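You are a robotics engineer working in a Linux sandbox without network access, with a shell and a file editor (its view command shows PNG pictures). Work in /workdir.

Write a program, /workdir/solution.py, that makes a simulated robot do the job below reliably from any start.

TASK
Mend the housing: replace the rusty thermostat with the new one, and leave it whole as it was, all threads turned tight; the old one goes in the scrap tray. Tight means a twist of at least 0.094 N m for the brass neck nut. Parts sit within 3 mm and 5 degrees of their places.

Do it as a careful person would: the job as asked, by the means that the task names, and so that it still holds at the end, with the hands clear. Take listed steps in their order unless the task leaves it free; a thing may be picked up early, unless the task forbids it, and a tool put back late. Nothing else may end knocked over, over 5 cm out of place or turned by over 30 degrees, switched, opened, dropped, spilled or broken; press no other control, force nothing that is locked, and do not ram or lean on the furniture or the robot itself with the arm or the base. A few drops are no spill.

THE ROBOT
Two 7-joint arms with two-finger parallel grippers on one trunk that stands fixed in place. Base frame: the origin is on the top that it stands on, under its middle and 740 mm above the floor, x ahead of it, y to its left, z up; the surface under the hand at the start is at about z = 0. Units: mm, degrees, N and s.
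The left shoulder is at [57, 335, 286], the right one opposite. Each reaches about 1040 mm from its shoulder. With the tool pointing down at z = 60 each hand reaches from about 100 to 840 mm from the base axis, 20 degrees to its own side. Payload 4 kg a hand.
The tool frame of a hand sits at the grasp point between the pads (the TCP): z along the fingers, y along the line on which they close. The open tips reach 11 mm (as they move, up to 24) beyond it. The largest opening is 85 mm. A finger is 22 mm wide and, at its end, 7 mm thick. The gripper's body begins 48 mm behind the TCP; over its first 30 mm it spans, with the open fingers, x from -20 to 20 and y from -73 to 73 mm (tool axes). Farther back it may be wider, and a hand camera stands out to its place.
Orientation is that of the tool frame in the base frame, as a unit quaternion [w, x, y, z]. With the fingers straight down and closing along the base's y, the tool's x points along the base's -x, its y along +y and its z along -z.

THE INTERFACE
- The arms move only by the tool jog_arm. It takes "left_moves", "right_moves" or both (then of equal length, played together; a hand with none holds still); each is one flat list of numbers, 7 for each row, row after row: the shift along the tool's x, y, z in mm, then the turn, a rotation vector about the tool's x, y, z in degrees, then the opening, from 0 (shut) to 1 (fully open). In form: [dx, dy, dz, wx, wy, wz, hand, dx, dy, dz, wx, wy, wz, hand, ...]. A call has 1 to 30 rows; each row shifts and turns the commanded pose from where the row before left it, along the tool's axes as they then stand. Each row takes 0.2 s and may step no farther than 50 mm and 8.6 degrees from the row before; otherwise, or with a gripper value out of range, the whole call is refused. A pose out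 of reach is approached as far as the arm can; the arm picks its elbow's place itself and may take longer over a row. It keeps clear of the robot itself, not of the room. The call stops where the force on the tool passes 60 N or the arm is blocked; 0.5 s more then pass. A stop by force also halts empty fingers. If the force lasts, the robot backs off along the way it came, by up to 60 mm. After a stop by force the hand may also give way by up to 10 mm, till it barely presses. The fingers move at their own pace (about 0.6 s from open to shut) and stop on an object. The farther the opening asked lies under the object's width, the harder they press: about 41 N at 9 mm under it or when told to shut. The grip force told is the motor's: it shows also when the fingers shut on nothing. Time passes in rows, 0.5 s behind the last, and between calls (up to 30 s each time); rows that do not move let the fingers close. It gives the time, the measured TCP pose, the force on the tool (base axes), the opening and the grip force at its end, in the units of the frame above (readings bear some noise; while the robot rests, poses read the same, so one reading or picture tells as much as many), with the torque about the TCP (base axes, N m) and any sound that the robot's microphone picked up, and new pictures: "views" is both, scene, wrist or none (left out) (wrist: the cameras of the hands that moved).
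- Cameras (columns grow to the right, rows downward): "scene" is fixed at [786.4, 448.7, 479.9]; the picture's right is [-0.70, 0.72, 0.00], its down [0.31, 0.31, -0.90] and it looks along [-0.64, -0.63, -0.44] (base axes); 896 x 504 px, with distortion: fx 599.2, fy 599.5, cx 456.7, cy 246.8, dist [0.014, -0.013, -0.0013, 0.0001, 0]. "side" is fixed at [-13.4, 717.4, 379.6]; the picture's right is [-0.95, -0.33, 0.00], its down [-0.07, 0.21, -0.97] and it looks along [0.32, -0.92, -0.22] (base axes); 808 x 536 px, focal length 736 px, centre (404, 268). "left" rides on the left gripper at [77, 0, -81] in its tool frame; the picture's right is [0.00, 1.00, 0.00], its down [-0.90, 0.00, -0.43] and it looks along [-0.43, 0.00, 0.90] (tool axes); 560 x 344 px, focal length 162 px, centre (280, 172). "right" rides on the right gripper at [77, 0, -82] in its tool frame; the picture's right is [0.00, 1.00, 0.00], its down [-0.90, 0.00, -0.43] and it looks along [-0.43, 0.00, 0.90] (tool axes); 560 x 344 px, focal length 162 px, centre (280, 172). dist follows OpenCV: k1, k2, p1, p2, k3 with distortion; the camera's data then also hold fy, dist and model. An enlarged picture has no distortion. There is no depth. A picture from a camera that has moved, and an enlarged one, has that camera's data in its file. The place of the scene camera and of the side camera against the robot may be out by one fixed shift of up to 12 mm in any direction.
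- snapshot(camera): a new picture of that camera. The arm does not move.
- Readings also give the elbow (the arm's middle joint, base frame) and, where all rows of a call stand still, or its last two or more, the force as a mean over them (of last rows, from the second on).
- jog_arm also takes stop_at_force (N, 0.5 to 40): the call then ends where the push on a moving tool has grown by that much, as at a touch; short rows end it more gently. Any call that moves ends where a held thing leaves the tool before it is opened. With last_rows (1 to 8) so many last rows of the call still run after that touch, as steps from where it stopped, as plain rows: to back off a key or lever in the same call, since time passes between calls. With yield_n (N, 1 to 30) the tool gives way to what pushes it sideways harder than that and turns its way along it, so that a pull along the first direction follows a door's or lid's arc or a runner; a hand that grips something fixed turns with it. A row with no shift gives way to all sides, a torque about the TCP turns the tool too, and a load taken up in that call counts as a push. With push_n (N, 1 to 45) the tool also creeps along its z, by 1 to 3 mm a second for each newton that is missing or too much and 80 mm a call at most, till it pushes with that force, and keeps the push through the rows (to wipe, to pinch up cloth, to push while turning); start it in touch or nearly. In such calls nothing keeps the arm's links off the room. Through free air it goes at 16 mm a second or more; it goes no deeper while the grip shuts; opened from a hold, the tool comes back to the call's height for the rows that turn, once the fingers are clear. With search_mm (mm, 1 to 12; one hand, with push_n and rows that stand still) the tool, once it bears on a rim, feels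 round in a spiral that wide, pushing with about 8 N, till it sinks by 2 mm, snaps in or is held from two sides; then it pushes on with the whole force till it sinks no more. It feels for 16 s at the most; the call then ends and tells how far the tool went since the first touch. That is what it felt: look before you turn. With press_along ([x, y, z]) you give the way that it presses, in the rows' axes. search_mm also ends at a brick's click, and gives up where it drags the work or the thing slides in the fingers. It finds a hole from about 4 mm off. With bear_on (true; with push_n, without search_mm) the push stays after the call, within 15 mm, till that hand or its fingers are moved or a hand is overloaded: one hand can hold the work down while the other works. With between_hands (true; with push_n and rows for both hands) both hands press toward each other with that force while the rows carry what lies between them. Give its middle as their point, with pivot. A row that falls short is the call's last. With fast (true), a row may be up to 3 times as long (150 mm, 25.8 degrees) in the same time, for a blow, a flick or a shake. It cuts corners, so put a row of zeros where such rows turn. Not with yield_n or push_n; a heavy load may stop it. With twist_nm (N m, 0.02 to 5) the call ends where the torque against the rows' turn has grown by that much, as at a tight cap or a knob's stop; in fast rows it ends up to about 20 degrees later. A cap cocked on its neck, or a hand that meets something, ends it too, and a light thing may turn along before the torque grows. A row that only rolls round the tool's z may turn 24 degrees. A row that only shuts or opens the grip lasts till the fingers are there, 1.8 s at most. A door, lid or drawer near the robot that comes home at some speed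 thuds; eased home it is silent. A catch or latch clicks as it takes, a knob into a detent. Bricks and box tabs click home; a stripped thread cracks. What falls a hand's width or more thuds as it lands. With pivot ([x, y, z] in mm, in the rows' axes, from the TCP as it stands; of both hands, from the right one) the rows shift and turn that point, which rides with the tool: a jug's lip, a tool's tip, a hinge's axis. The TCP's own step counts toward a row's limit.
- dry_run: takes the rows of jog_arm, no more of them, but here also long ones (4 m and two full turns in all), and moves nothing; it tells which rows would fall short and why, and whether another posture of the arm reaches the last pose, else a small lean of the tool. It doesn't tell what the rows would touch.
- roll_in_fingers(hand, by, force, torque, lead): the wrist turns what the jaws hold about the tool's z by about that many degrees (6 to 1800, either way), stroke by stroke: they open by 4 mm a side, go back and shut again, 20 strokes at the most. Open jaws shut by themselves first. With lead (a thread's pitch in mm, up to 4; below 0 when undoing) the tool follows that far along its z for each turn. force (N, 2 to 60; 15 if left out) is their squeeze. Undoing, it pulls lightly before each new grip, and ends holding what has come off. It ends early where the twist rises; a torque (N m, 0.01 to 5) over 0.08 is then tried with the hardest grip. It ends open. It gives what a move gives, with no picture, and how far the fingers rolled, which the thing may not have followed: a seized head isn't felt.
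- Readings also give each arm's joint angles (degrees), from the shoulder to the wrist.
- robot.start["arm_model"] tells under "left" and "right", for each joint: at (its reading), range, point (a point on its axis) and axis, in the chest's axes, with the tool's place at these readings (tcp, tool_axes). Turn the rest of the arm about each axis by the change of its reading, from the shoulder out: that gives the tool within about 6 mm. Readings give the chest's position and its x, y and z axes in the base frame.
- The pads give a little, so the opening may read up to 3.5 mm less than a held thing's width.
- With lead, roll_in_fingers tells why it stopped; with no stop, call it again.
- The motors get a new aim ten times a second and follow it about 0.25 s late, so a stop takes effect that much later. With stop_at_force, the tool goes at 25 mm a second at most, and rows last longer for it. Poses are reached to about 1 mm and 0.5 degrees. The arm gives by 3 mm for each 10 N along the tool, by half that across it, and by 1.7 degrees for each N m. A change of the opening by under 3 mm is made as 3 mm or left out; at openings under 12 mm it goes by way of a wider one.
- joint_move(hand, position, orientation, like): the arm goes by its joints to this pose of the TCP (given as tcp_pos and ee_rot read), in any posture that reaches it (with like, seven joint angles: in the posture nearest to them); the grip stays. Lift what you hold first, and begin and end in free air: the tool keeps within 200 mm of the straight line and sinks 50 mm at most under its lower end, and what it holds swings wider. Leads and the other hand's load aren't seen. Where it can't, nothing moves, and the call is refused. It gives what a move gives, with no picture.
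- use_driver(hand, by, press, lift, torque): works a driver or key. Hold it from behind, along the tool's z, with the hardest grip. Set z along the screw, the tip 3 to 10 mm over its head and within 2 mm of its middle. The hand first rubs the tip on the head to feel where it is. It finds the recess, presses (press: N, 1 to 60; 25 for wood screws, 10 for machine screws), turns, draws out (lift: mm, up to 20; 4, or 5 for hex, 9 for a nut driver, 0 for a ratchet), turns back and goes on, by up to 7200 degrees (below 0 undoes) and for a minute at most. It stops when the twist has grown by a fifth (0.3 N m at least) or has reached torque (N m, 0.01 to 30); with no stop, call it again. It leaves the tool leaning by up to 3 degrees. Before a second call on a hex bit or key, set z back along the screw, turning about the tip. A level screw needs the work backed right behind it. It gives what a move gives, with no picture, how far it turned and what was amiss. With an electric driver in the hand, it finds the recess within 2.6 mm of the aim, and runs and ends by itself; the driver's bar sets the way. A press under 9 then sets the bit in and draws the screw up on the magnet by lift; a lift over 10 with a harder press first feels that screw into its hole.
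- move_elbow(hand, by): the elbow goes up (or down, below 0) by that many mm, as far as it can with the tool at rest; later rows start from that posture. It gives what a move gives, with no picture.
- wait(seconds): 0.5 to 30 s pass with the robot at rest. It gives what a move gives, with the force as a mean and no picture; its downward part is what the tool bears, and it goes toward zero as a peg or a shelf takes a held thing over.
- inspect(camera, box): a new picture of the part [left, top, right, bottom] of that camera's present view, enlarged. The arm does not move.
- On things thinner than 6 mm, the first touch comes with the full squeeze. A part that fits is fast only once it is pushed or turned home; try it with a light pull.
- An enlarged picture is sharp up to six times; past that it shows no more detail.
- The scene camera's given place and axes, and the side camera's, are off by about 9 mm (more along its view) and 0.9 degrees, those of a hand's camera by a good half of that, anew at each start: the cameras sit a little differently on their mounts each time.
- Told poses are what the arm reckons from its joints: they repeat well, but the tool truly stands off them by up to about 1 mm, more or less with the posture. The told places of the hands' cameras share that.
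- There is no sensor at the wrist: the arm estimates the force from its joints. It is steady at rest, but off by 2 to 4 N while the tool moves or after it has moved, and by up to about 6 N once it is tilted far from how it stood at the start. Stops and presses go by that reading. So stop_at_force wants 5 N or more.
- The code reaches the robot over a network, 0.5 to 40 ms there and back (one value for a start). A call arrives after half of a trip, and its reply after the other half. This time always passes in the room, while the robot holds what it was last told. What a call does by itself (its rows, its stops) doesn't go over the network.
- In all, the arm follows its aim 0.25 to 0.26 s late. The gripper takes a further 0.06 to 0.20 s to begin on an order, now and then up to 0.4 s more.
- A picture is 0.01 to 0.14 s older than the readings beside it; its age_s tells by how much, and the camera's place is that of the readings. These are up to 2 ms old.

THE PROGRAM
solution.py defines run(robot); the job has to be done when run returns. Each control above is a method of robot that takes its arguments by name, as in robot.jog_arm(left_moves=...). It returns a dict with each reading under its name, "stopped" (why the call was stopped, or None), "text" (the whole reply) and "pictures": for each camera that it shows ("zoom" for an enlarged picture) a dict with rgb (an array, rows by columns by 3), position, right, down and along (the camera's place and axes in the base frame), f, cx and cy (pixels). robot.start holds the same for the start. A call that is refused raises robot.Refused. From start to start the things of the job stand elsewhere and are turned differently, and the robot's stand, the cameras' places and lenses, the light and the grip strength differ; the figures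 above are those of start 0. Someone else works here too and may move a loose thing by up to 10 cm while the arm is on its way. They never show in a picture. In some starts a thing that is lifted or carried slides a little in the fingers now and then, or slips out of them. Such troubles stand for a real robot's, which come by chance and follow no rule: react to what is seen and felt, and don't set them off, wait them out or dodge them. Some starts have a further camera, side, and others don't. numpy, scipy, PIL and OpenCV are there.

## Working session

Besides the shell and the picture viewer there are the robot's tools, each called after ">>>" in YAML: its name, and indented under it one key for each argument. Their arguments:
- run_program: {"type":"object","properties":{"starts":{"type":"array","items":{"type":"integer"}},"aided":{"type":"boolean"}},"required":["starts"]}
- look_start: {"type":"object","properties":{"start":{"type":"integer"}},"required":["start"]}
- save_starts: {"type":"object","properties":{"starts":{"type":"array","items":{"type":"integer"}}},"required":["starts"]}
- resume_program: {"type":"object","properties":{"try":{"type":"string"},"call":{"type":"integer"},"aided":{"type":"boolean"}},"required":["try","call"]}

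Start 0 reads:
t: 0.0
left_tcp_pos: [412.0, 203.6, 375.8]
left_ee_rot: [0.001, 0.0, 1.0, -0.003]
left_ft_force: [0.5, 0.0, 0.5]
left_torque: [-0.01, 0.06, 0.0]
left_finger_gap: 85.1
left_finger_force: 0.1
left_joint angles: [-33.3, 23.7, -79.2, 83.5, 23.1, 91.4, 135.8]
left_elbow: [191.0, 429.0, 674.2]
right_tcp_pos: [347.5, -144.4, 388.6]
right_ee_rot: [0.0, 0.0, 1.0, 0.0]
right_ft_force: [0.1, 0.0, 0.1]
right_torque: [0.04, 0.01, 0.01]
right_finger_gap: 85.1
right_finger_force: 0.1
right_joint angles: [10.2, 4.9, -24.9, 86.9, 2.1, 88.7, 145.0]
right_elbow: [94.1, -329.9, 705.0]
chest position: [-0.2, 0.1, 285.7]
chest axes: [[1.0, 0.0, 0.0], [0.0, 1.0, 0.0], [0.0, 0.0, 1.0]]
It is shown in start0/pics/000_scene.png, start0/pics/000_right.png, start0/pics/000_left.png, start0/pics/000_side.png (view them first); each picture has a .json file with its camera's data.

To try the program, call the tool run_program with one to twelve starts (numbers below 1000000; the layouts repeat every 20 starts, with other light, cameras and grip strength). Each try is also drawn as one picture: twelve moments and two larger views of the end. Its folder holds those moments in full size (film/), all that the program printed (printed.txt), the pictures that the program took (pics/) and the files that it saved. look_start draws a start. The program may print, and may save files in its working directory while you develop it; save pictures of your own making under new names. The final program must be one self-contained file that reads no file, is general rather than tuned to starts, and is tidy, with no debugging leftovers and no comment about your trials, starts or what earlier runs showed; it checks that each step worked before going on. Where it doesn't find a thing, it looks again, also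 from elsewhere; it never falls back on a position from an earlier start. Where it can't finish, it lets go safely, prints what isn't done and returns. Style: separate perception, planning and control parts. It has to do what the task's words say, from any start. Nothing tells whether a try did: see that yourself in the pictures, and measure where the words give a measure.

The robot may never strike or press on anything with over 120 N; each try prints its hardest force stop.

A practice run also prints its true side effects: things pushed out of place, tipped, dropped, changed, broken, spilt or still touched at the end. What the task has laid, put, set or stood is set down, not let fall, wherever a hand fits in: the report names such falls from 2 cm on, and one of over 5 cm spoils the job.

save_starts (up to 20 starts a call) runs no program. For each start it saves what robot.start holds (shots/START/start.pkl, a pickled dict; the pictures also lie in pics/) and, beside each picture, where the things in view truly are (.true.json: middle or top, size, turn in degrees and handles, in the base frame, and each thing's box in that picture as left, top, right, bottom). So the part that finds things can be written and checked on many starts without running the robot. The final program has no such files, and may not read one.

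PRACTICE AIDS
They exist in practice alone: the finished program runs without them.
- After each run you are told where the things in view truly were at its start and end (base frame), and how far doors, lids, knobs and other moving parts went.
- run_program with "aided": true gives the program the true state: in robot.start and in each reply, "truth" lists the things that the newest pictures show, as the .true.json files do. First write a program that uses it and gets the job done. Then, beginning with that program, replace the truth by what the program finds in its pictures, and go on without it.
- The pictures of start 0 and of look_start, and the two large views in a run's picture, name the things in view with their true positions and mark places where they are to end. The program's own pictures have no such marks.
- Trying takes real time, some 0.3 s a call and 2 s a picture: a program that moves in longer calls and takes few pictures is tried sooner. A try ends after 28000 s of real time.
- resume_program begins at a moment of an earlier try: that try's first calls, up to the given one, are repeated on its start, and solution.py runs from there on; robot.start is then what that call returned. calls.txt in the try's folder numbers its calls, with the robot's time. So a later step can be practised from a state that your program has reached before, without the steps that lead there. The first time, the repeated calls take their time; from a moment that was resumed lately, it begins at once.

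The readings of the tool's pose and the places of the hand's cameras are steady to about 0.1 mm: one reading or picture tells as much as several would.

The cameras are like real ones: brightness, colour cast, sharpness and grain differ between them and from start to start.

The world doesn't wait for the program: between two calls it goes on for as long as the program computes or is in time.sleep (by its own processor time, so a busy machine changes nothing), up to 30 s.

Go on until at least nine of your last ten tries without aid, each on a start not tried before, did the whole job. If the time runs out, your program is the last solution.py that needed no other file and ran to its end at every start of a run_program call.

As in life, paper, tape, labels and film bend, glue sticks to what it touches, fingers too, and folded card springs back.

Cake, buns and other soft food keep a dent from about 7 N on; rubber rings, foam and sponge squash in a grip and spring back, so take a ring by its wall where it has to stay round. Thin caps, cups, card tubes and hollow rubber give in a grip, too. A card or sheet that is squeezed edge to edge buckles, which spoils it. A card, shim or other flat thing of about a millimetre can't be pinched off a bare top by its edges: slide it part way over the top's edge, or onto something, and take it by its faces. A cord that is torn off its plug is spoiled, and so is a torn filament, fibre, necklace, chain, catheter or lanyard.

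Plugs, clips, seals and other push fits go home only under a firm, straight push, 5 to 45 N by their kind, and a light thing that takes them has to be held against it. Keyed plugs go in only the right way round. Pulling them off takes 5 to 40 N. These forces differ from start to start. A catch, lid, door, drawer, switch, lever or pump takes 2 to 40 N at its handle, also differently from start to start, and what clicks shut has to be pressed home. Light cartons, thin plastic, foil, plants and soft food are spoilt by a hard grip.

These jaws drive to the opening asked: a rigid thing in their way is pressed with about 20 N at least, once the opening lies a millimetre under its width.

```bash
cd /workdir; ls -laR . | head -50; cat start0/pics/*.json; nproc; free -g; python3 -c "import numpy, scipy, cv2, PIL; print(numpy.__version__, scipy.__version__, cv2.__version__, PIL.__version__)"; pip list 2>/dev/null
```

```text
.:
total 16
drwxr-xr-x  4 agent agent 4096 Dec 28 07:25 .
drwxr-xr-x 22 root  root  4096 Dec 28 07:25 ..
drwxr-xr-x  2 agent agent 4096 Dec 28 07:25 pics
drwxr-xr-x  3 agent agent 4096 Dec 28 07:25 start0

./pics:
total 8
drwxr-xr-x 2 agent agent 4096 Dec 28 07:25 .
drwxr-xr-x 4 agent agent 4096 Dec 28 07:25 ..

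./start0:
total 12
drwxr-xr-x 3 agent agent 4096 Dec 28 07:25 .
drwxr-xr-x 4 agent agent 4096 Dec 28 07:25 ..
drwxr-xr-x 2 agent agent 4096 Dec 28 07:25 pics

./start0/pics:
total 1744
drwxr-xr-x 2 agent agent   4096 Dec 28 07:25 .
drwxr-xr-x 3 agent agent   4096 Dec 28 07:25 ..
-rw-r--r-- 1 agent agent    193 Jan  1  1970 000_left.json
-rw-r--r-- 1 agent agent 286443 Jan  1  1970 000_left.png
-rw-r--r-- 1 agent agent    192 Jan  1  1970 000_right.json
-rw-r--r-- 1 agent agent 273954 Jan  1  1970 000_right.png
-rw-r--r-- 1 agent agent    272 Jan  1  1970 000_scene.json
-rw-r--r-- 1 agent agent 568509 Jan  1  1970 000_scene.png
-rw-r--r-- 1 agent agent    196 Jan  1  1970 000_side.json
-rw-r--r-- 1 agent agent 629575 Jan  1  1970 000_side.png
{"position": [334.8, 204.7, 457.6], "right": [-0.0014, 1.0, -0.0061], "down": [0.9024, 0.004, 0.4309], "along": [0.4309, -0.0049, -0.9023], "f": 162.4, "cx": 280.0, "cy": 172.0, "age_s": 0.027}{"position": [270.5, -143.6, 470.6], "right": [-0.0013, 1.0, -0.0006], "down": [0.9033, 0.0014, 0.4289], "along": [0.4289, -0.0, -0.9033], "f": 162.4, "cx": 280.0, "cy": 172.0, "age_s": 0.024}{"position": [786.4, 448.7, 479.9], "right": [-0.6982, 0.7159, 0.0], "down": [0.3149, 0.3071, -0.8981], "along": [-0.6429, -0.6271, -0.4398], "f": 599.2, "cx": 456.7, "cy": 246.8, "fy": 599.5, "dist": [0.014, -0.013, -0.0013, 0.0001, 0], "model": "radial", "age_s": 0.087}{"position": [-13.4, 717.4, 379.6], "right": [-0.9456, -0.3255, 0.0], "down": [-0.0724, 0.2104, -0.9749], "along": [0.3173, -0.9218, -0.2225], "f": 736.3, "cx": 404.0, "cy": 268.0, "age_s": 0.096}2
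               total        used        free      shared  buff/cache   available
Mem:               3           0           3           0           0           3
Swap:              0           0           0
2.3.5 1.16.1 4.12.0 12.3.0
```

View /workdir/start0/pics/000_scene.png

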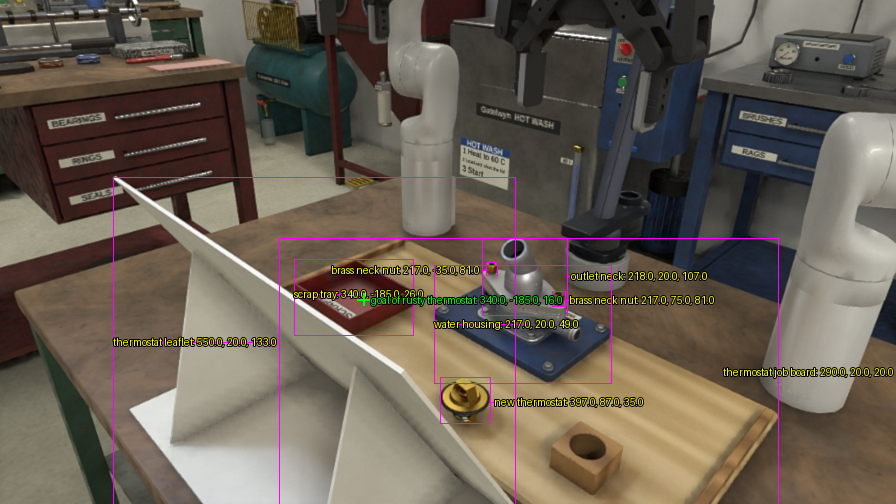

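View /workdir/start0/pics/000_right.png

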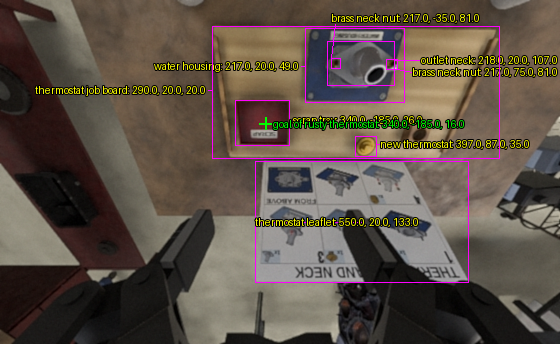

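View /workdir/start0/pics/000_left.png

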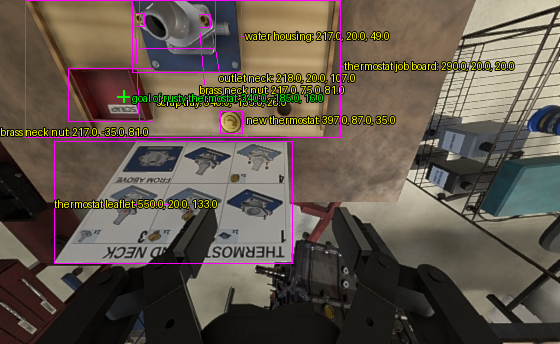

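View /workdir/start0/pics/000_side.png

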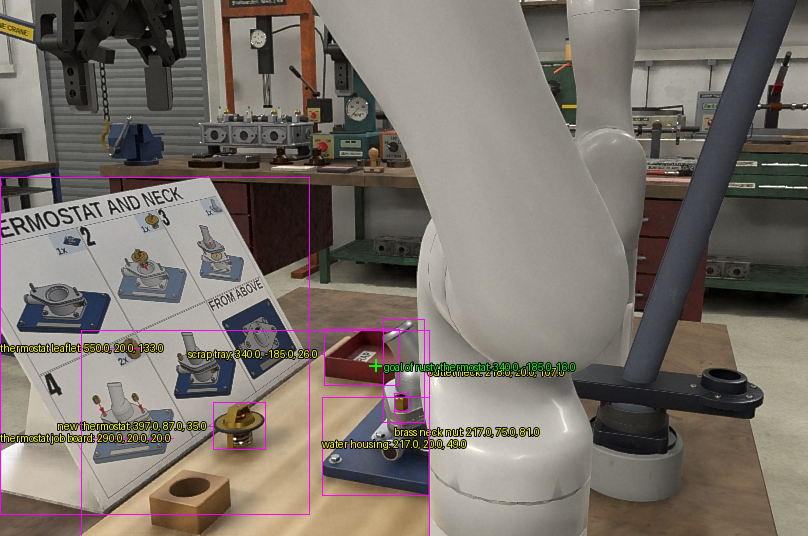

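>>> save_starts:
  starts: [0,1,2,3,4,5,6,7,8,9,10,11,12,13,14,15,16,17,18,19]

```text
shots/0: start.pkl, pics/000_scene.true.json, pics/000_right.true.json, pics/000_left.true.json, pics/000_side.true.json
shots/1: start.pkl, pics/000_scene.true.json, pics/000_right.true.json, pics/000_left.true.json, pics/000_side.true.json
shots/2: start.pkl, pics/000_scene.true.json, pics/000_right.true.json, pics/000_left.true.json, pics/000_side.true.json
shots/3: start.pkl, pics/000_scene.true.json, pics/000_right.true.json, pics/000_left.true.json, pics/000_side.true.json
shots/4: start.pkl, pics/000_scene.true.json, pics/000_right.true.json, pics/000_left.true.json, pics/000_side.true.json
shots/5: start.pkl, pics/000_scene.true.json, pics/000_right.true.json, pics/000_left.true.json, pics/000_side.true.json
shots/6: start.pkl, pics/000_scene.true.json, pics/000_right.true.json, pics/000_left.true.json, pics/000_side.true.json
shots/7: start.pkl, pics/000_scene.true.json, pics/000_right.true.json, pics/000_left.true.json, pics/000_side.true.json
shots/8: start.pkl, pics/000_scene.true.json, pics/000_right.true.json, pics/000_left.true.json, pics/000_side.true.json
shots/9: start.pkl, pics/000_scene.true.json, pics/000_right.true.json, pics/000_left.true.json, pics/000_side.true.json
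shots/10: start.pkl, pics/000_scene.true.json, pics/000_right.true.json, pics/000_left.true.json, pics/000_side.true.json
shots/11: start.pkl, pics/000_scene.true.json, pics/000_right.true.json, pics/000_left.true.json, pics/000_side.true.json
shots/12: start.pkl, pics/000_scene.true.json, pics/000_right.true.json, pics/000_left.true.json, pics/000_side.true.json
shots/13: start.pkl, pics/000_scene.true.json, pics/000_right.true.json, pics/000_left.true.json, pics/000_side.true.json
shots/14: start.pkl, pics/000_scene.true.json, pics/000_right.true.json, pics/000_left.true.json, pics/000_side.true.json
shots/15: start.pkl, pics/000_scene.true.json, pics/000_right.true.json, pics/000_left.true.json, pics/000_side.true.json
shots/16: start.pkl, pics/000_scene.true.json, pics/000_right.true.json, pics/000_left.true.json, pics/000_side.true.json
shots/17: start.pkl, pics/000_scene.true.json, pics/000_right.true.json, pics/000_left.true.json, pics/000_side.true.json
shots/18: start.pkl, pics/000_scene.true.json, pics/000_right.true.json, pics/000_left.true.json, pics/000_side.true.json
shots/19: start.pkl, pics/000_scene.true.json, pics/000_right.true.json, pics/000_left.true.json, pics/000_side.true.json
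```

```bash
cd /workdir; ls shots/0 shots/0/pics; cat shots/0/pics/000_scene.true.json; echo; cat shots/0/pics/000_right.true.json; python3 -c "
import pickle
d=pickle.load(open('shots/0/start.pkl','rb'))
for k,v in d.items():
    if k=='pictures':
        for c,p in v.items(): print(c,{a:(b if a!='rgb' else b.shape) for a,b in p.items()})
    else: print(k,':',v)
"
```

```text
shots/0:
pics
start.pkl

shots/0/pics:
000_left.json
000_left.png
000_left.true.json
000_right.json
000_right.png
000_right.true.json
000_scene.json
000_scene.png
000_scene.true.json
000_side.json
000_side.png
000_side.true.json
{"time_s": 0.0, "things": [{"name": "new thermostat", "centre": [397.0, 87.0, 35.0], "size": [54.0, 54.0, 46.0], "yaw": -8.0, "tilt": 0, "foot_top_z": [12.0, 58.0], "box": [440, 377, 490, 423]}, {"name": "outlet neck", "centre": [218.0, 20.0, 107.0], "size": [134.0, 75.0, 83.0], "yaw": -90.0, "tilt": 0, "foot_top_z": [65.0, 148.0], "box": [482, 238, 567, 315]}, {"name": "brass neck nut", "centre": [217.0, 75.0, 81.0], "size": [13.0, 15.0, 13.0], "yaw": -90.0, "tilt": 0, "foot_top_z": [75.0, 88.0], "box": [552, 291, 565, 306]}, {"name": "brass neck nut", "centre": [217.0, -35.0, 81.0], "size": [13.0, 15.0, 13.0], "yaw": -90.0, "tilt": 0, "foot_top_z": [75.0, 88.0], "box": [486, 262, 497, 275]}, {"name": "scrap tray", "top": [340.0, -185.0, 16.0], "size": [122.0, 102.0], "yaw": -90.0}, {"name": "thermostat leaflet", "centre": [550.0, 20.0, 133.0], "size": [420.0, 193.0, 265.0], "yaw": -90.0, "tilt": 0, "foot_top_z": [0.0, 265.0], "box": [113, 177, 515, 505]}, {"name": "scrap tray", "centre": [340.0, -185.0, 26.0], "size": [130.0, 110.0, 28.0], "yaw": -90.0, "tilt": 0, "foot_top_z": [12.0, 40.0], "box": [294, 259, 413, 335]}, {"name": "water housing", "centre": [217.0, 20.0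, 49.0], "size": [200.0, 140.0, 73.0], "yaw": -90.0, "tilt": 0, "foot_top_z": [12.0, 85.0], "box": [434, 265, 611, 383]}, {"name": "thermostat job board", "centre": [290.0, 20.0, 20.0], "size": [620.0, 300.0, 40.0], "yaw": -90.0, "tilt": 0, "foot_top_z": [0.0, 40.0], "box": [279, 238, 778, 506]}]}
{"time_s": 0.0, "things": [{"name": "new thermostat", "centre": [397.0, 87.0, 35.0], "size": [54.0, 54.0, 46.0], "yaw": -8.0, "tilt": 0, "foot_top_z": [12.0, 58.0], "box": [355, 136, 376, 156]}, {"name": "outlet neck", "centre": [218.0, 20.0, 107.0], "size": [134.0, 75.0, 83.0], "yaw": -90.0, "tilt": 0, "foot_top_z": [65.0, 148.0], "box": [327, 41, 394, 85]}, {"name": "brass neck nut", "centre": [217.0, 75.0, 81.0], "size": [13.0, 15.0, 13.0], "yaw": -90.0, "tilt": 0, "foot_top_z": [75.0, 88.0], "box": [386, 59, 397, 69]}, {"name": "brass neck nut", "centre": [217.0, -35.0, 81.0], "size": [13.0, 15.0, 13.0], "yaw": -90.0, "tilt": 0, "foot_top_z": [75.0, 88.0], "box": [331, 58, 340, 68]}, {"name": "scrap tray", "top": [340.0, -185.0, 16.0], "size": [122.0, 102.0], "yaw": -90.0}, {"name": "thermostat leaflet", "centre": [550.0, 20.0, 133.0], "size": [420.0, 193.0, 265.0], "yaw": -90.0, "tilt": 0, "foot_top_z": [0.0, 265.0], "box": [255, 161, 468, 282]}, {"name": "scrap tray", "centre": [340.0, -185.0, 26.0], "size": [130.0, 110.0, 28.0], "yaw": -90.0, "tilt": 0, "foot_top_z": [12.0, 40.0], "box": [235, 100, 289, 145]}, {"name": "water housing", "centre": [217.0, 20.0, 49.0], "size": [200.0, 140.0, 73.0], "yaw": -90.0, "tilt": 0, "foot_top_z": [12.0, 85.0], "box": [305, 28, 404, 102]}, {"name": "thermostat job board", "centre": [290.0, 20.0, 20.0], "size": [620.0, 300.0, 40.0], "yaw": -90.0, "tilt": 0, "foot_top_z": [0.0, 40.0], "box": [212, 26, 499, 158]}]}stopped : None
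text : t: 0.0
left_tcp_pos: [412.0, 203.6, 375.8]
left_ee_rot: [0.001, 0.0, 1.0, -0.003]
left_ft_force: [0.5, 0.0, 0.5]
left_torque: [-0.01, 0.06, 0.0]
left_finger_gap: 85.1
left_finger_force: 0.1
left_joint angles: [-33.3, 23.7, -79.2, 83.5, 23.1, 91.4, 135.8]
left_elbow: [191.0, 429.0, 674.2]
right_tcp_pos: [347.5, -144.4, 388.6]
right_ee_rot: [0.0, 0.0, 1.0, 0.0]
right_ft_force: [0.1, 0.0, 0.1]
right_torque: [0.04, 0.01, 0.01]
right_finger_gap: 85.1
right_finger_force: 0.1
right_joint angles: [10.2, 4.9, -24.9, 86.9, 2.1, 88.7, 145.0]
right_elbow: [94.1, -329.9, 705.0]
chest position: [-0.2, 0.1, 285.7]
chest axes: [[1.0, 0.0, 0.0], [0.0, 1.0, 0.0], [0.0, 0.0, 1.0]]
t : 0.0
left_tcp_pos : [412.0, 203.6, 375.8]
left_ee_rot : [0.001, 0.0, 1.0, -0.003]
left_ft_force : [0.5, 0.0, 0.5]
left_torque : [-0.01, 0.06, 0.0]
left_finger_gap : 85.1
left_finger_force : 0.1
left_joint angles : [-33.3, 23.7, -79.2, 83.5, 23.1, 91.4, 135.8]
left_elbow : [191.0, 429.0, 674.2]
right_tcp_pos : [347.5, -144.4, 388.6]
right_ee_rot : [0.0, 0.0, 1.0, 0.0]
right_ft_force : [0.1, 0.0, 0.1]
right_torque : [0.04, 0.01, 0.01]
right_finger_gap : 85.1
right_finger_force : 0.1
right_joint angles : [10.2, 4.9, -24.9, 86.9, 2.1, 88.7, 145.0]
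right_elbow : [94.1, -329.9, 705.0]
chest position : [-0.2, 0.1, 285.7]
chest axes : [[1.0, 0.0, 0.0], [0.0, 1.0, 0.0], [0.0, 0.0, 1.0]]
scene {'position': array([786.4, 448.7, 479.9]), 'right': array([-0.6982,  0.7159,  0.    ]), 'down': array([ 0.3149,  0.3071, -0.8981]), 'along': array([-0.6429, -0.6271, -0.4398]), 'f': 599.2, 'cx': 456.7, 'cy': 246.8, 'fy': 599.5, 'dist': array([ 0.014 , -0.013 , -0.0013,  0.0001,  0.    ]), 'model': 'radial', 'age_s': 0.087, 'rgb': (504, 896, 3)}
right {'position': array([ 270.5, -143.6,  470.6]), 'right': array([-1.3e-03,  1.0e+00, -6.0e-04]), 'down': array([0.9033, 0.0014, 0.4289]), 'along': array([ 0.4289, -0.    , -0.9033]), 'f': 162.4, 'cx': 280.0, 'cy': 172.0, 'age_s': 0.024, 'rgb': (344, 560, 3)}
left {'position': array([334.8, 204.7, 457.6]), 'right': array([-0.0014,  1.    , -0.0061]), 'down': array([0.9024, 0.004 , 0.4309]), 'along': array([ 0.4309, -0.0049, -0.9023]), 'f': 162.4, 'cx': 280.0, 'cy': 172.0, 'age_s': 0.027, 'rgb': (344, 560, 3)}
side {'position': array([-13.4, 717.4, 379.6]), 'right': array([-0.9456, -0.3255,  0.    ]), 'down': array([-0.0724,  0.2104, -0.9749]), 'along': array([ 0.3173, -0.9218, -0.2225]), 'f': 736.3, 'cx': 404.0, 'cy': 268.0, 'age_s': 0.096, 'rgb': (536, 808, 3)}
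arm_model : {'left': {'at': [-33.32, 23.72, -79.24, 83.46, 23.13, 91.42, 135.79], 'range': [[-175.0, 175.0], [-126.0, 126.0], [-175.0, 175.0], [2.0, 145.0], [-175.0, 175.0], [-117.0, 117.0], [-175.0, 175.0]], 'point': [[60.0, 330.0, -128.3], [57.0, 334.5, 0.0], [124.3, 386.3, 192.6], [190.9, 428.7, 387.8], [336.0, 279.2, 396.5], [411.8, 205.3, 399.6], [411.9, 204.2, 232.2]], 'axis': [[0.0, 0.0, -1.0], [-0.5494, 0.8356, 0.0], [0.3362, 0.221, 0.9155], [0.649, 0.6501, -0.3953], [0.7163, -0.6971, 0.0297], [0.6975, 0.7166, -0.0028], [0.0015, -0.0054, -1.0]], 'slides': [False, False, False, False, False, False, False], 'tcp': [412.1, 203.5, 90.1], 'tool_axes': [[-1.0, 0.0004, -0.0015], [0.0004, 1.0, -0.0054], [0.0015, -0.0054, -1.0]]}, 'right': {'at': [10.15, 4.92, -24.88, 86.88, 2.07, 88.69, 144.98], 'range': [[-175.0, 175.0], [-126.0, 126.0], [-175.0, 175.0], [2.0, 145.0], [-175.0, 175.0], [-117.0, 117.0], [-175.0, 175.0]], 'point': [[60.0, -330.0, -128.3], [60.9, -335.3, 0.0], [79.8, -338.4, 209.6], [93.9, -330.0, 419.5], [261.0, -205.2, 414.8], [347.6, -144.4, 412.3], [347.4, -144.3, 244.9]], 'axis': [[0.0, 0.0, 1.0], [-0.1762, 0.9844, 0.0], [-0.0844, -0.0151, -0.9963], [-0.5725, 0.8191, 0.0361], [-0.8189, -0.5734, 0.0235], [-0.5736, 0.8192, 0.0], [0.0005, 0.0003, 1.0]], 'slides': [False, False, False, False, False, False, False], 'tcp': [347.4, -144.3, 102.8], 'tool_axes': [[-1.0, 0.0003, 0.0005], [0.0003, 1.0, -0.0003], [-0.0005, -0.0003, -1.0]]}}
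```

```bash
cd /workdir; python3 -c "
import pickle,json,glob
for s in range(20):
    d=pickle.load(open(f'shots/{s}/start.pkl','rb'))
    print(s, d['left_tcp_pos'], d['right_tcp_pos'], d['chest position'], list(d['pictures']), d['pictures']['scene']['position'], d['pictures']['left']['f'],d['pictures']['left']['rgb'].shape)
    seen={}
    for f in glob.glob(f'shots/{s}/pics/*.true.json'):
        t=json.load(open(f))
        items = t if isinstance(t,list) else t.get('things',t)
        for i in items:
            seen[json.dumps({k:v for k,v in i.items() if k!='box'})]=1
    for k in sorted(seen): print('    ',k)
" | head -120
```

```text
0 [412.0, 203.6, 375.8] [347.5, -144.4, 388.6] [-0.2, 0.1, 285.7] ['scene', 'right', 'left', 'side'] [786.4 448.7 479.9] 162.4 (344, 560, 3)
     {"name": "brass neck nut", "centre": [217.0, -35.0, 81.0], "size": [13.0, 15.0, 13.0], "yaw": -90.0, "tilt": 0, "foot_top_z": [75.0, 88.0]}
     {"name": "brass neck nut", "centre": [217.0, 75.0, 81.0], "size": [13.0, 15.0, 13.0], "yaw": -90.0, "tilt": 0, "foot_top_z": [75.0, 88.0]}
     {"name": "new thermostat", "centre": [397.0, 87.0, 35.0], "size": [54.0, 54.0, 46.0], "yaw": -8.0, "tilt": 0, "foot_top_z": [12.0, 58.0]}
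     {"name": "outlet neck", "centre": [218.0, 20.0, 107.0], "size": [134.0, 75.0, 83.0], "yaw": -90.0, "tilt": 0, "foot_top_z": [65.0, 148.0]}
     {"name": "scrap tray", "centre": [340.0, -185.0, 26.0], "size": [130.0, 110.0, 28.0], "yaw": -90.0, "tilt": 0, "foot_top_z": [12.0, 40.0]}
     {"name": "scrap tray", "top": [340.0, -185.0, 16.0], "size": [122.0, 102.0], "yaw": -90.0}
     {"name": "thermostat job board", "centre": [290.0, 20.0, 20.0], "size": [620.0, 300.0, 40.0], "yaw": -90.0, "tilt": 0, "foot_top_z": [0.0, 40.0]}
     {"name": "thermostat leaflet", "centre": [550.0, 20.0, 133.0], "size": [420.0, 193.0, 265.0], "yaw": -90.0, "tilt": 0, "foot_top_z": [0.0, 265.0]}
     {"name": "water housing", "centre": [217.0, 20.0, 49.0], "size": [200.0, 140.0, 73.0], "yaw": -90.0, "tilt": 0, "foot_top_z": [12.0, 85.0]}
1 [336.5, 166.8, 422.2] [362.3, -100.5, 378.6] [-0.1, 0.1, 285.8] ['scene', 'right', 'left', 'side'] [130.5 476.1 836.7] 162.4 (344, 560, 3)
     {"name": "brass neck nut", "centre": [217.0, -35.0, 81.0], "size": [13.0, 15.0, 13.0], "yaw": -90.0, "tilt": 0, "foot_top_z": [75.0, 88.0]}
     {"name": "brass neck nut", "centre": [217.0, 75.0, 81.0], "size": [13.0, 15.0, 13.0], "yaw": -90.0, "tilt": 0, "foot_top_z": [75.0, 88.0]}
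     {"name": "new thermostat", "centre": [398.0, 166.0, 35.0], "size": [54.0, 54.0, 46.0], "yaw": -132.0, "tilt": 0, "foot_top_z": [12.0, 58.0]}
     {"name": "outlet neck", "centre": [218.0, 20.0, 107.0], "size": [134.0, 75.0, 83.0], "yaw": -90.0, "tilt": 0, "foot_top_z": [65.0, 148.0]}
     {"name": "scrap tray", "centre": [340.0, -185.0, 26.0], "size": [130.0, 110.0, 28.0], "yaw": -90.0, "tilt": 0, "foot_top_z": [12.0, 40.0]}
     {"name": "scrap tray", "top": [340.0, -185.0, 16.0], "size": [122.0, 102.0], "yaw": -90.0}
     {"name": "thermostat job board", "centre": [290.0, 20.0, 20.0], "size": [620.0, 300.0, 40.0], "yaw": -90.0, "tilt": 0, "foot_top_z": [0.0, 40.0]}
     {"name": "thermostat leaflet", "centre": [554.0, 10.0, 133.0], "size": [420.0, 193.0, 265.0], "yaw": -90.0, "tilt": 0, "foot_top_z": [0.0, 265.0]}
     {"name": "water housing", "centre": [217.0, 20.0, 49.0], "size": [200.0, 140.0, 73.0], "yaw": -90.0, "tilt": 0, "foot_top_z": [12.0, 85.0]}
2 [356.0, 121.5, 395.6] [348.6, -141.2, 393.9] [-0.0, -0.3, 286.0] ['scene', 'right', 'left', 'side'] [ 86.8 726.6 359.7] 162.4 (344, 560, 3)
     {"name": "brass neck nut", "centre": [267.0, -35.0, 81.0], "size": [13.0, 15.0, 13.0], "yaw": -90.0, "tilt": 0, "foot_top_z": [75.0, 88.0]}
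     {"name": "brass neck nut", "centre": [267.0, 75.0, 81.0], "size": [13.0, 15.0, 13.0], "yaw": -90.0, "tilt": 0, "foot_top_z": [75.0, 88.0]}
     {"name": "new thermostat", "centre": [395.0, 79.0, 35.0], "size": [54.0, 54.0, 46.0], "yaw": 177.0, "tilt": 0, "foot_top_z": [12.0, 58.0]}
     {"name": "outlet neck", "centre": [268.0, 20.0, 107.0], "size": [134.0, 75.0, 83.0], "yaw": -90.0, "tilt": 0, "foot_top_z": [65.0, 148.0]}
     {"name": "scrap tray", "centre": [390.0, -185.0, 26.0], "size": [130.0, 110.0, 28.0], "yaw": -90.0, "tilt": 0, "foot_top_z": [12.0, 40.0]}
     {"name": "scrap tray", "top": [390.0, -185.0, 16.0], "size": [122.0, 102.0], "yaw": -90.0}
     {"name": "thermostat job board", "centre": [340.0, 20.0, 20.0], "size": [620.0, 300.0, 40.0], "yaw": -90.0, "tilt": 0, "foot_top_z": [0.0, 40.0]}
     {"name": "thermostat leaflet", "centre": [600.0, 20.0, 133.0], "size": [420.0, 193.0, 265.0], "yaw": -90.0, "tilt": 0, "foot_top_z": [0.0, 265.0]}
     {"name": "water housing", "centre": [267.0, 20.0, 49.0], "size": [200.0, 140.0, 73.0], "yaw": -90.0, "tilt": 0, "foot_top_z": [12.0, 85.0]}
3 [326.0, 187.9, 420.8] [423.3, -179.4, 333.0] [-0.1, -0.2, 285.7] ['scene', 'right', 'left', 'side'] [-315.9  477.3  536.8] 162.4 (344, 560, 3)
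     {"name": "brass neck nut", "centre": [217.0, -35.0, 81.0], "size": [13.0, 15.0, 13.0], "yaw": -90.0, "tilt": 0, "foot_top_z": [75.0, 88.0]}
     {"name": "brass neck nut", "centre": [217.0, 75.0, 81.0], "size": [13.0, 15.0, 13.0], "yaw": -90.0, "tilt": 0, "foot_top_z": [75.0, 88.0]}
     {"name": "new thermostat", "centre": [391.0, 167.0, 35.0], "size": [54.0, 54.0, 46.0], "yaw": -152.0, "tilt": 0, "foot_top_z": [12.0, 58.0]}
     {"name": "outlet neck", "centre": [218.0, 20.0, 107.0], "size": [134.0, 75.0, 83.0], "yaw": -90.0, "tilt": 0, "foot_top_z": [65.0, 148.0]}
     {"name": "scrap tray", "centre": [340.0, -185.0, 26.0], "size": [130.0, 110.0, 28.0], "yaw": -90.0, "tilt": 0, "foot_top_z": [12.0, 40.0]}
     {"name": "scrap tray", "top": [340.0, -185.0, 16.0], "size": [122.0, 102.0], "yaw": -90.0}
     {"name": "thermostat job board", "centre": [290.0, 20.0, 20.0], "size": [620.0, 300.0, 40.0], "yaw": -90.0, "tilt": 0, "foot_top_z": [0.0, 40.0]}
     {"name": "thermostat leaflet", "centre": [550.0, 20.0, 133.0], "size": [420.0, 193.0, 265.0], "yaw": -90.0, "tilt": 0, "foot_top_z": [0.0, 265.0]}
     {"name": "water housing", "centre": [217.0, 20.0, 49.0], "size": [200.0, 140.0, 73.0], "yaw": -90.0, "tilt": 0, "foot_top_z": [12.0, 85.0]}
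4 [387.4, 247.6, 351.8] [354.4, -125.5, 419.5] [-0.1, -0.1, 285.9] ['scene', 'right', 'left', 'side'] [-221.8 -360.   782.2] 162.4 (344, 560, 3)
     {"name": "brass neck nut", "centre": [217.0, -35.0, 81.0], "size": [13.0, 15.0, 13.0], "yaw": -90.0, "tilt": 0, "foot_top_z": [75.0, 88.0]}
     {"name": "brass neck nut", "centre": [217.0, 75.0, 81.0], "size": [13.0, 15.0, 13.0], "yaw": -90.0, "tilt": 0, "foot_top_z": [75.0, 88.0]}
     {"name": "new thermostat", "centre": [351.0, 294.0, 35.0], "size": [54.0, 54.0, 46.0], "yaw": 136.0, "tilt": 0, "foot_top_z": [12.0, 58.0]}
     {"name": "outlet neck", "centre": [218.0, 20.0, 107.0], "size": [134.0, 75.0, 83.0], "yaw": -90.0, "tilt": 0, "foot_top_z": [65.0, 148.0]}
     {"name": "scrap tray", "centre": [340.0, -185.0, 26.0], "size": [130.0, 110.0, 28.0], "yaw": -90.0, "tilt": 0, "foot_top_z": [12.0, 40.0]}
     {"name": "scrap tray", "top": [340.0, -185.0, 16.0], "size": [122.0, 102.0], "yaw": -90.0}
     {"name": "thermostat job board", "centre": [290.0, 20.0, 20.0], "size": [620.0, 300.0, 40.0], "yaw": -90.0, "tilt": 0, "foot_top_z": [0.0, 40.0]}
     {"name": "thermostat leaflet", "centre": [550.0, 20.0, 133.0], "size": [420.0, 193.0, 265.0], "yaw": -90.0, "tilt": 0, "foot_top_z": [0.0, 265.0]}
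     {"name": "water housing", "centre": [217.0, 20.0, 49.0], "size": [200.0, 140.0, 73.0], "yaw": -90.0, "tilt": 0, "foot_top_z": [12.0, 85.0]}
5 [407.1, 214.5, 346.0] [349.3, -140.5, 425.2] [0.1, -0.0, 286.0] ['scene', 'right', 'left', 'side'] [1172.2 -482.7  521.1] 162.4 (344, 560, 3)
     {"name": "brass neck nut", "centre": [475.0, -33.0, 81.0], "size": [13.0, 15.0, 13.0], "yaw": 0.0, "tilt": 0, "foot_top_z": [75.0, 88.0]}
     {"name": "brass neck nut", "centre": [585.0, -33.0, 81.0], "size": [13.0, 15.0, 13.0], "yaw": 0.0, "tilt": 0, "foot_top_z": [75.0, 88.0]}
     {"name": "new thermostat", "centre": [457.0, 110.0, 35.0], "size": [54.0, 54.0, 46.0], "yaw": 35.0, "tilt": 0, "foot_top_z": [12.0, 58.0]}
     {"name": "outlet neck", "centre": [530.0, -32.0, 107.0], "size": [134.0, 75.0, 83.0], "yaw": 0.0, "tilt": 0, "foot_top_z": [65.0, 148.0]}
     {"name": "scrap tray", "top": [735.0, 90.0, 16.0], "size": [122.0, 102.0], "yaw": 0.0}
     {"name": "thermostat job board", "centre": [530.0, 40.0, 20.0], "size": [620.0, 300.0, 40.0], "yaw": 0.0, "tilt": 0, "foot_top_z": [0.0, 40.0]}
     {"name": "thermostat leaflet", "centre": [493.0, 306.0, 133.0], "size": [420.0, 193.0, 265.0], "yaw": 0.0, "tilt": 0, "foot_top_z": [0.0, 265.0]}
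     {"name": "water housing", "centre": [530.0, -33.0, 49.0], "size": [200.0, 140.0, 73.0], "yaw": 0.0, "tilt": 0, "foot_top_z": [12.0, 85.0]}
6 [416.5, 194.7, 328.4] [429.9, -162.7, 358.9] [0.1, 0.0, 285.9] ['scene', 'right', 'left', 'side'] [-125.1 -363.2  814.3] 162.4 (344, 560, 3)
     {"name": "brass neck nut", "centre": [267.0, -35.0, 81.0], "size": [13.0, 15.0, 13.0], "yaw": -90.0, "tilt": 0, "foot_top_z": [75.0, 88.0]}
     {"name": "brass neck nut", "centre": [267.0, 75.0, 81.0], "size": [13.0, 15.0, 13.0], "yaw": -90.0, "tilt": 0, "foot_top_z": [75.0, 88.0]}
     {"name": "new thermostat", "centre": [415.0, 263.0, 36.0], "size": [54.0, 54.0, 46.0], "yaw": -56.0, "tilt": 7, "foot_top_z": [9.0, 63.0]}
     {"name": "outlet neck", "centre": [268.0, 20.0, 107.0], "size": [134.0, 75.0, 83.0], "yaw": -90.0, "tilt": 0, "foot_top_z": [65.0, 148.0]}
     {"name": "scrap tray", "centre": [390.0, -185.0, 26.0], "size": [130.0, 110.0, 28.0], "yaw": -90.0, "tilt": 0, "foot_top_z": [12.0, 40.0]}
     {"name": "scrap tray", "top": [390.0, -185.0, 16.0], "size": [122.0, 102.0], "yaw": -90.0}
     {"name": "thermostat job board", "centre": [340.0, 20.0, 20.0], "size": [620.0, 300.0, 40.0], "yaw": -90.0, "tilt": 0, "foot_top_z": [0.0, 40.0]}
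     {"name": "thermostat leaflet", "centre": [600.0, 20.0, 133.0], "size": [420.0, 193.0, 265.0], "yaw": -90.0, "tilt": 0, "foot_top_z": [0.0, 265.0]}
     {"name": "water housing", "centre": [267.0, 20.0, 49.0], "size": [200.0, 140.0, 73.0], "yaw": -90.0, "tilt": 0, "foot_top_z": [12.0, 85.0]}
7 [355.8, 123.4, 402.9] [437.2, -141.4, 351.2] [0.1, -0.0, 285.8] ['scene', 'right', 'left', 'side'] [ 68.1 709.4 464.7] 162.4 (344, 560, 3)
     {"name": "brass neck nut", "centre": [217.0, -35.0, 81.0], "size": [13.0, 15.0, 13.0], "yaw": -90.0, "tilt": 0, "foot_top_z": [75.0, 88.0]}
     {"name": "brass neck nut", "centre": [217.0, 75.0, 81.0], "size": [13.0, 15.0, 13.0], "yaw": -90.0, "tilt": 0, "foot_top_z": [75.0, 88.0]}
     {"name": "new thermostat", "centre": [352.0, 138.0, 35.0], "size": [54.0, 54.0, 46.0], "yaw": -127.0, "tilt": 0, "foot_top_z": [12.0, 58.0]}
     {"name": "outlet neck", "centre": [218.0, 20.0, 107.0], "size": [134.0, 75.0, 83.0], "yaw": -90.0, "tilt": 0, "foot_top_z": [65.0, 148.0]}
     {"name": "scrap tray", "centre": [340.0, -185.0, 26.0], "size": [130.0, 110.0, 28.0], "yaw": -90.0, "tilt": 0, "foot_top_z": [12.0, 40.0]}
     {"name": "scrap tray", "top": [340.0, -185.0, 16.0], "size": [122.0, 102.0], "yaw": -90.0}
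     {"name": "thermostat job board", "centre": [290.0, 20.0, 20.0], "size": [620.0, 300.0, 40.0], "yaw": -90.0, "tilt": 0, "foot_top_z": [0.0, 40.0]}
     {"name": "thermostat leaflet", "centre": [550.0, 20.0, 133.0], "size": [420.0, 193.0, 265.0], "yaw": -90.0, "tilt": 0, "foot_top_z": [0.0, 265.0]}
     {"name": "water housing", "centre": [217.0, 20.0, 49.0], "size": [200.0, 140.0, 73.0], "yaw": -90.0, "tilt": 0, "foot_top_z": [12.0, 85.0]}
8 [421.4, 183.6, 374.9] [358.0, -115.7, 432.0] [0.1, 0.0, 285.7] ['scene', 'right', 'left', 'side'] [-250.9  424.9  643.1] 162.4 (344, 560, 3)
     {"name": "brass neck nut", "centre": [217.0, -35.0, 81.0], "size": [13.0, 15.0, 13.0], "yaw": -90.0, "tilt": 0, "foot_top_z": [75.0, 88.0]}
     {"name": "brass neck nut", "centre": [217.0, 75.0, 81.0], "size": [13.0, 15.0, 13.0], "yaw": -90.0, "tilt": 0, "foot_top_z": [75.0, 88.0]}
     {"name": "new thermostat", "centre": [379.0, 122.0, 35.0], "size": [54.0, 54.0, 46.0], "yaw": -115.0, "tilt": 0, "foot_top_z": [12.0, 58.0]}
     {"name": "outlet neck", "centre": [218.0, 20.0, 107.0], "size": [134.0, 75.0, 83.0], "yaw": -90.0, "tilt": 0, "foot_top_z": [65.0, 148.0]}
     {"name": "scrap tray", "centre": [340.0, -185.0, 26.0], "size": [130.0, 110.0, 28.0], "yaw": -90.0, "tilt": 0, "foot_top_z": [12.0, 40.0]}
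     {"name": "scrap tray", "top": [340.0, -185.0, 16.0], "size": [122.0, 102.0], "yaw": -90.0}
     {"name": "thermostat job board", "centre": [290.0, 20.0, 20.0], "size": [620.0, 300.0, 40.0], "yaw": -90.0, "tilt": 0, "foot_top_z": [0.0, 40.0]}
     {"name": "thermostat leaflet", "centre": [553.0, -34.0, 133.0], "size": [420.0, 193.0, 265.0], "yaw": -90.0, "tilt": 0, "foot_top_z": [0.0, 265.0]}
     {"name": "water housing", "centre": [217.0, 20.0, 49.0], "size": [200.0, 140.0, 73.0], "yaw": -90.0, "tilt": 0, "foot_top_z": [12.0, 85.0]}
9 [429.0, 165.3, 355.4] [420.9, -185.3, 331.0] [-0.1, -0.0, 285.8] ['scene', 'right', 'left', 'side'] [1074.1 -364.7  681.8] 162.4 (344, 560, 3)
     {"name": "brass neck nut", "centre": [475.0, -33.0, 81.0], "size": [13.0, 15.0, 13.0], "yaw": 0.0, "tilt": 0, "foot_top_z": [75.0, 88.0]}
     {"name": "brass neck nut", "centre": [585.0, -33.0, 81.0], "size": [13.0, 15.0, 13.0], "yaw": 0.0, "tilt": 0, "foot_top_z": [75.0, 88.0]}
     {"name": "new thermostat", "centre": [262.0, 58.0, 35.0], "size": [54.0, 54.0, 46.0], "yaw": -147.0, "tilt": 0, "foot_top_z": [12.0, 58.0]}
     {"name": "outlet neck", "centre": [530.0, -32.0, 107.0], "size": [134.0, 75.0, 83.0], "yaw": 0.0, "tilt": 0, "foot_top_z": [65.0, 148.0]}
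     {"name": "scrap tray", "top": [735.0, 90.0, 16.0], "size": [122.0, 102.0], "yaw": 0.0}
     {"name": "thermostat job board", "centre": [530.0, 40.0, 20.0], "size": [620.0, 300.0, 40.0], "yaw": 0.0, "tilt": 0, "foot_top_z": [0.0, 40.0]}
     {"name": "thermostat leaflet", "centre": [530.0, 300.0, 133.0], "size": [420.0, 193.0, 265.0], "yaw": 0.0, "tilt": 0, "foot_top_z": [0.0, 265.0]}
     {"name": "water housing", "centre": [530.0, -33.0, 49.0], "size": [200.0, 140.0, 73.0], "yaw": 0.0, "tilt": 0, "foot_top_z": [12.0, 85.0]}
10 [411.0, 206.3, 386.8] [420.8, -185.4, 346.9] [-0.1, 0.0, 285.9] ['scene', 'right', 'left', 'side'] [-216.3 -259.1  516.8] 162.4 (344, 560, 3)
     {"name": "brass neck nut", "centre": [375.0, -33.0, 81.0], "size": [13.0, 15.0, 13.0], "yaw": 0.0, "tilt": 0, "foot_top_z": [75.0, 88.0]}
     {"name": "brass neck nut", "centre": [485.0, -33.0, 81.0], "size": [13.0, 15.0, 13.0], "yaw": 0.0, "tilt": 0, "foot_top_z": [75.0, 88.0]}
     {"name": "new thermostat", "centre": [405.0, 117.0, 35.0], "size": [54.0, 54.0, 46.0], "yaw": 72.0, "tilt": 0, "foot_top_z": [12.0, 58.0]}
     {"name": "outlet neck", "centre": [430.0, -32.0, 107.0], "size": [134.0, 75.0, 83.0], "yaw": 0.0, "tilt": 0, "foot_top_z": [65.0, 148.0]}
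     {"name": "scrap tray", "centre": [635.0, 90.0, 26.0], "size": [130.0, 110.0, 28.0], "yaw": 0.0, "tilt": 0, "foot_top_z": [12.0, 40.0]}
     {"name": "scrap tray", "top": [635.0, 90.0, 16.0], "size": [122.0, 102.0], "yaw": 0.0}
     {"name": "thermostat job board", "centre": [430.0, 40.0, 20.0], "size": [620.0, 300.0, 40.0], "yaw": 0.0, "tilt": 0, "foot_top_z": [0.0, 40.0]}
     {"name": "thermostat leaflet", "centre": [430.0, 300.0, 133.0], "size": [420.0, 193.0, 265.0], "yaw": 0.0, "tilt": 0, "foot_top_z": [0.0, 265.0]}
     {"name": "water housing", "centre": [430.0, -33.0, 49.0], "size": [200.0, 140.0, 73.0], "yaw": 0.0, "tilt": 0, "foot_top_z": [12.0, 85.0]}
11 [451.2, 303.1, 341.7] [358.6, -113.5, 419.6] [0.2, -0.0, 285.9] ['scene', 'right', 'left', 'side'] [-348.8 -758.9  888.8] 162.4 (344, 560, 3)
     {"name": "brass neck nut", "centre": [217.0, -35.0, 81.0], "size": [13.0, 15.0, 13.0], "yaw": -90.0, "tilt": 0, "foot_top_z": [75.0, 88.0]}
     {"name": "brass neck nut", "centre": [217.0, 75.0, 81.0], "size": [13.0, 15.0, 13.0], "yaw": -90.0, "tilt": 0, "foot_top_z": [75.0, 88.0]}
     {"name": "new thermostat", "centre": [397.0, 285.0, 35.0], "size": [54.0, 54.0, 46.0], "yaw": -162.0, "tilt": 0, "foot_top_z": [12.0, 58.0]}
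     {"name": "outlet neck", "centre": [218.0, 20.0, 107.0], "size": [134.0, 75.0, 83.0], "yaw": -90.0, "tilt": 0, "foot_top_z": [65.0, 148.0]}
     {"name": "scrap tray", "centre": [340.0, -185.0, 26.0], "size": [130.0, 110.0, 28.0], "yaw": -90.0, "tilt": 0, "foot_top_z": [12.0, 40.0]}
     {"name": "scrap tray", "top": [340.0, -185.0, 16.0], "size": [122.0, 102.0], "yaw": -90.0}
     {"name": "thermostat job board", "centre": [290.0, 20.0, 20.0], "size": [620.0, 300.0, 40.0], "yaw": -90.0, "tilt": 0, "foot_top_z": [0.0, 40.0]}
     {"name": "thermostat leaflet", "centre": [550.0, 20.0, 133.0], "size": [420.0, 193.0, 265.0], "yaw": -90.0, "tilt": 0, "foot_top_z": [0.0, 265.0]}
     {"name": "water housing", "centre": [217.0, 20.0, 49.0], "size": [200.0, 140.0, 73.0], "yaw": -90.0, "tilt": 0, "foot_top_z": [12.0, 85.0]}
12 [411.7, 205.3, 353.1] [353.2, -129.7, 407.8] [-0.0, 0.0, 285.8] ['scene', 'right', 'left', 'side'] [-775.1 1025.5  995.3] 162.4 (344, 560, 3)
     {"name": "brass neck nut", "centre": [217.0, -35.0, 81.0], "size": [13.0, 15.0, 13.0], "yaw": -90.0, "tilt": 0, "foot_top_z": [75.0, 88.0]}Exception ignored on flushing sys.stdout:
BrokenPipeError: [Errno 32] Broken pipe
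```

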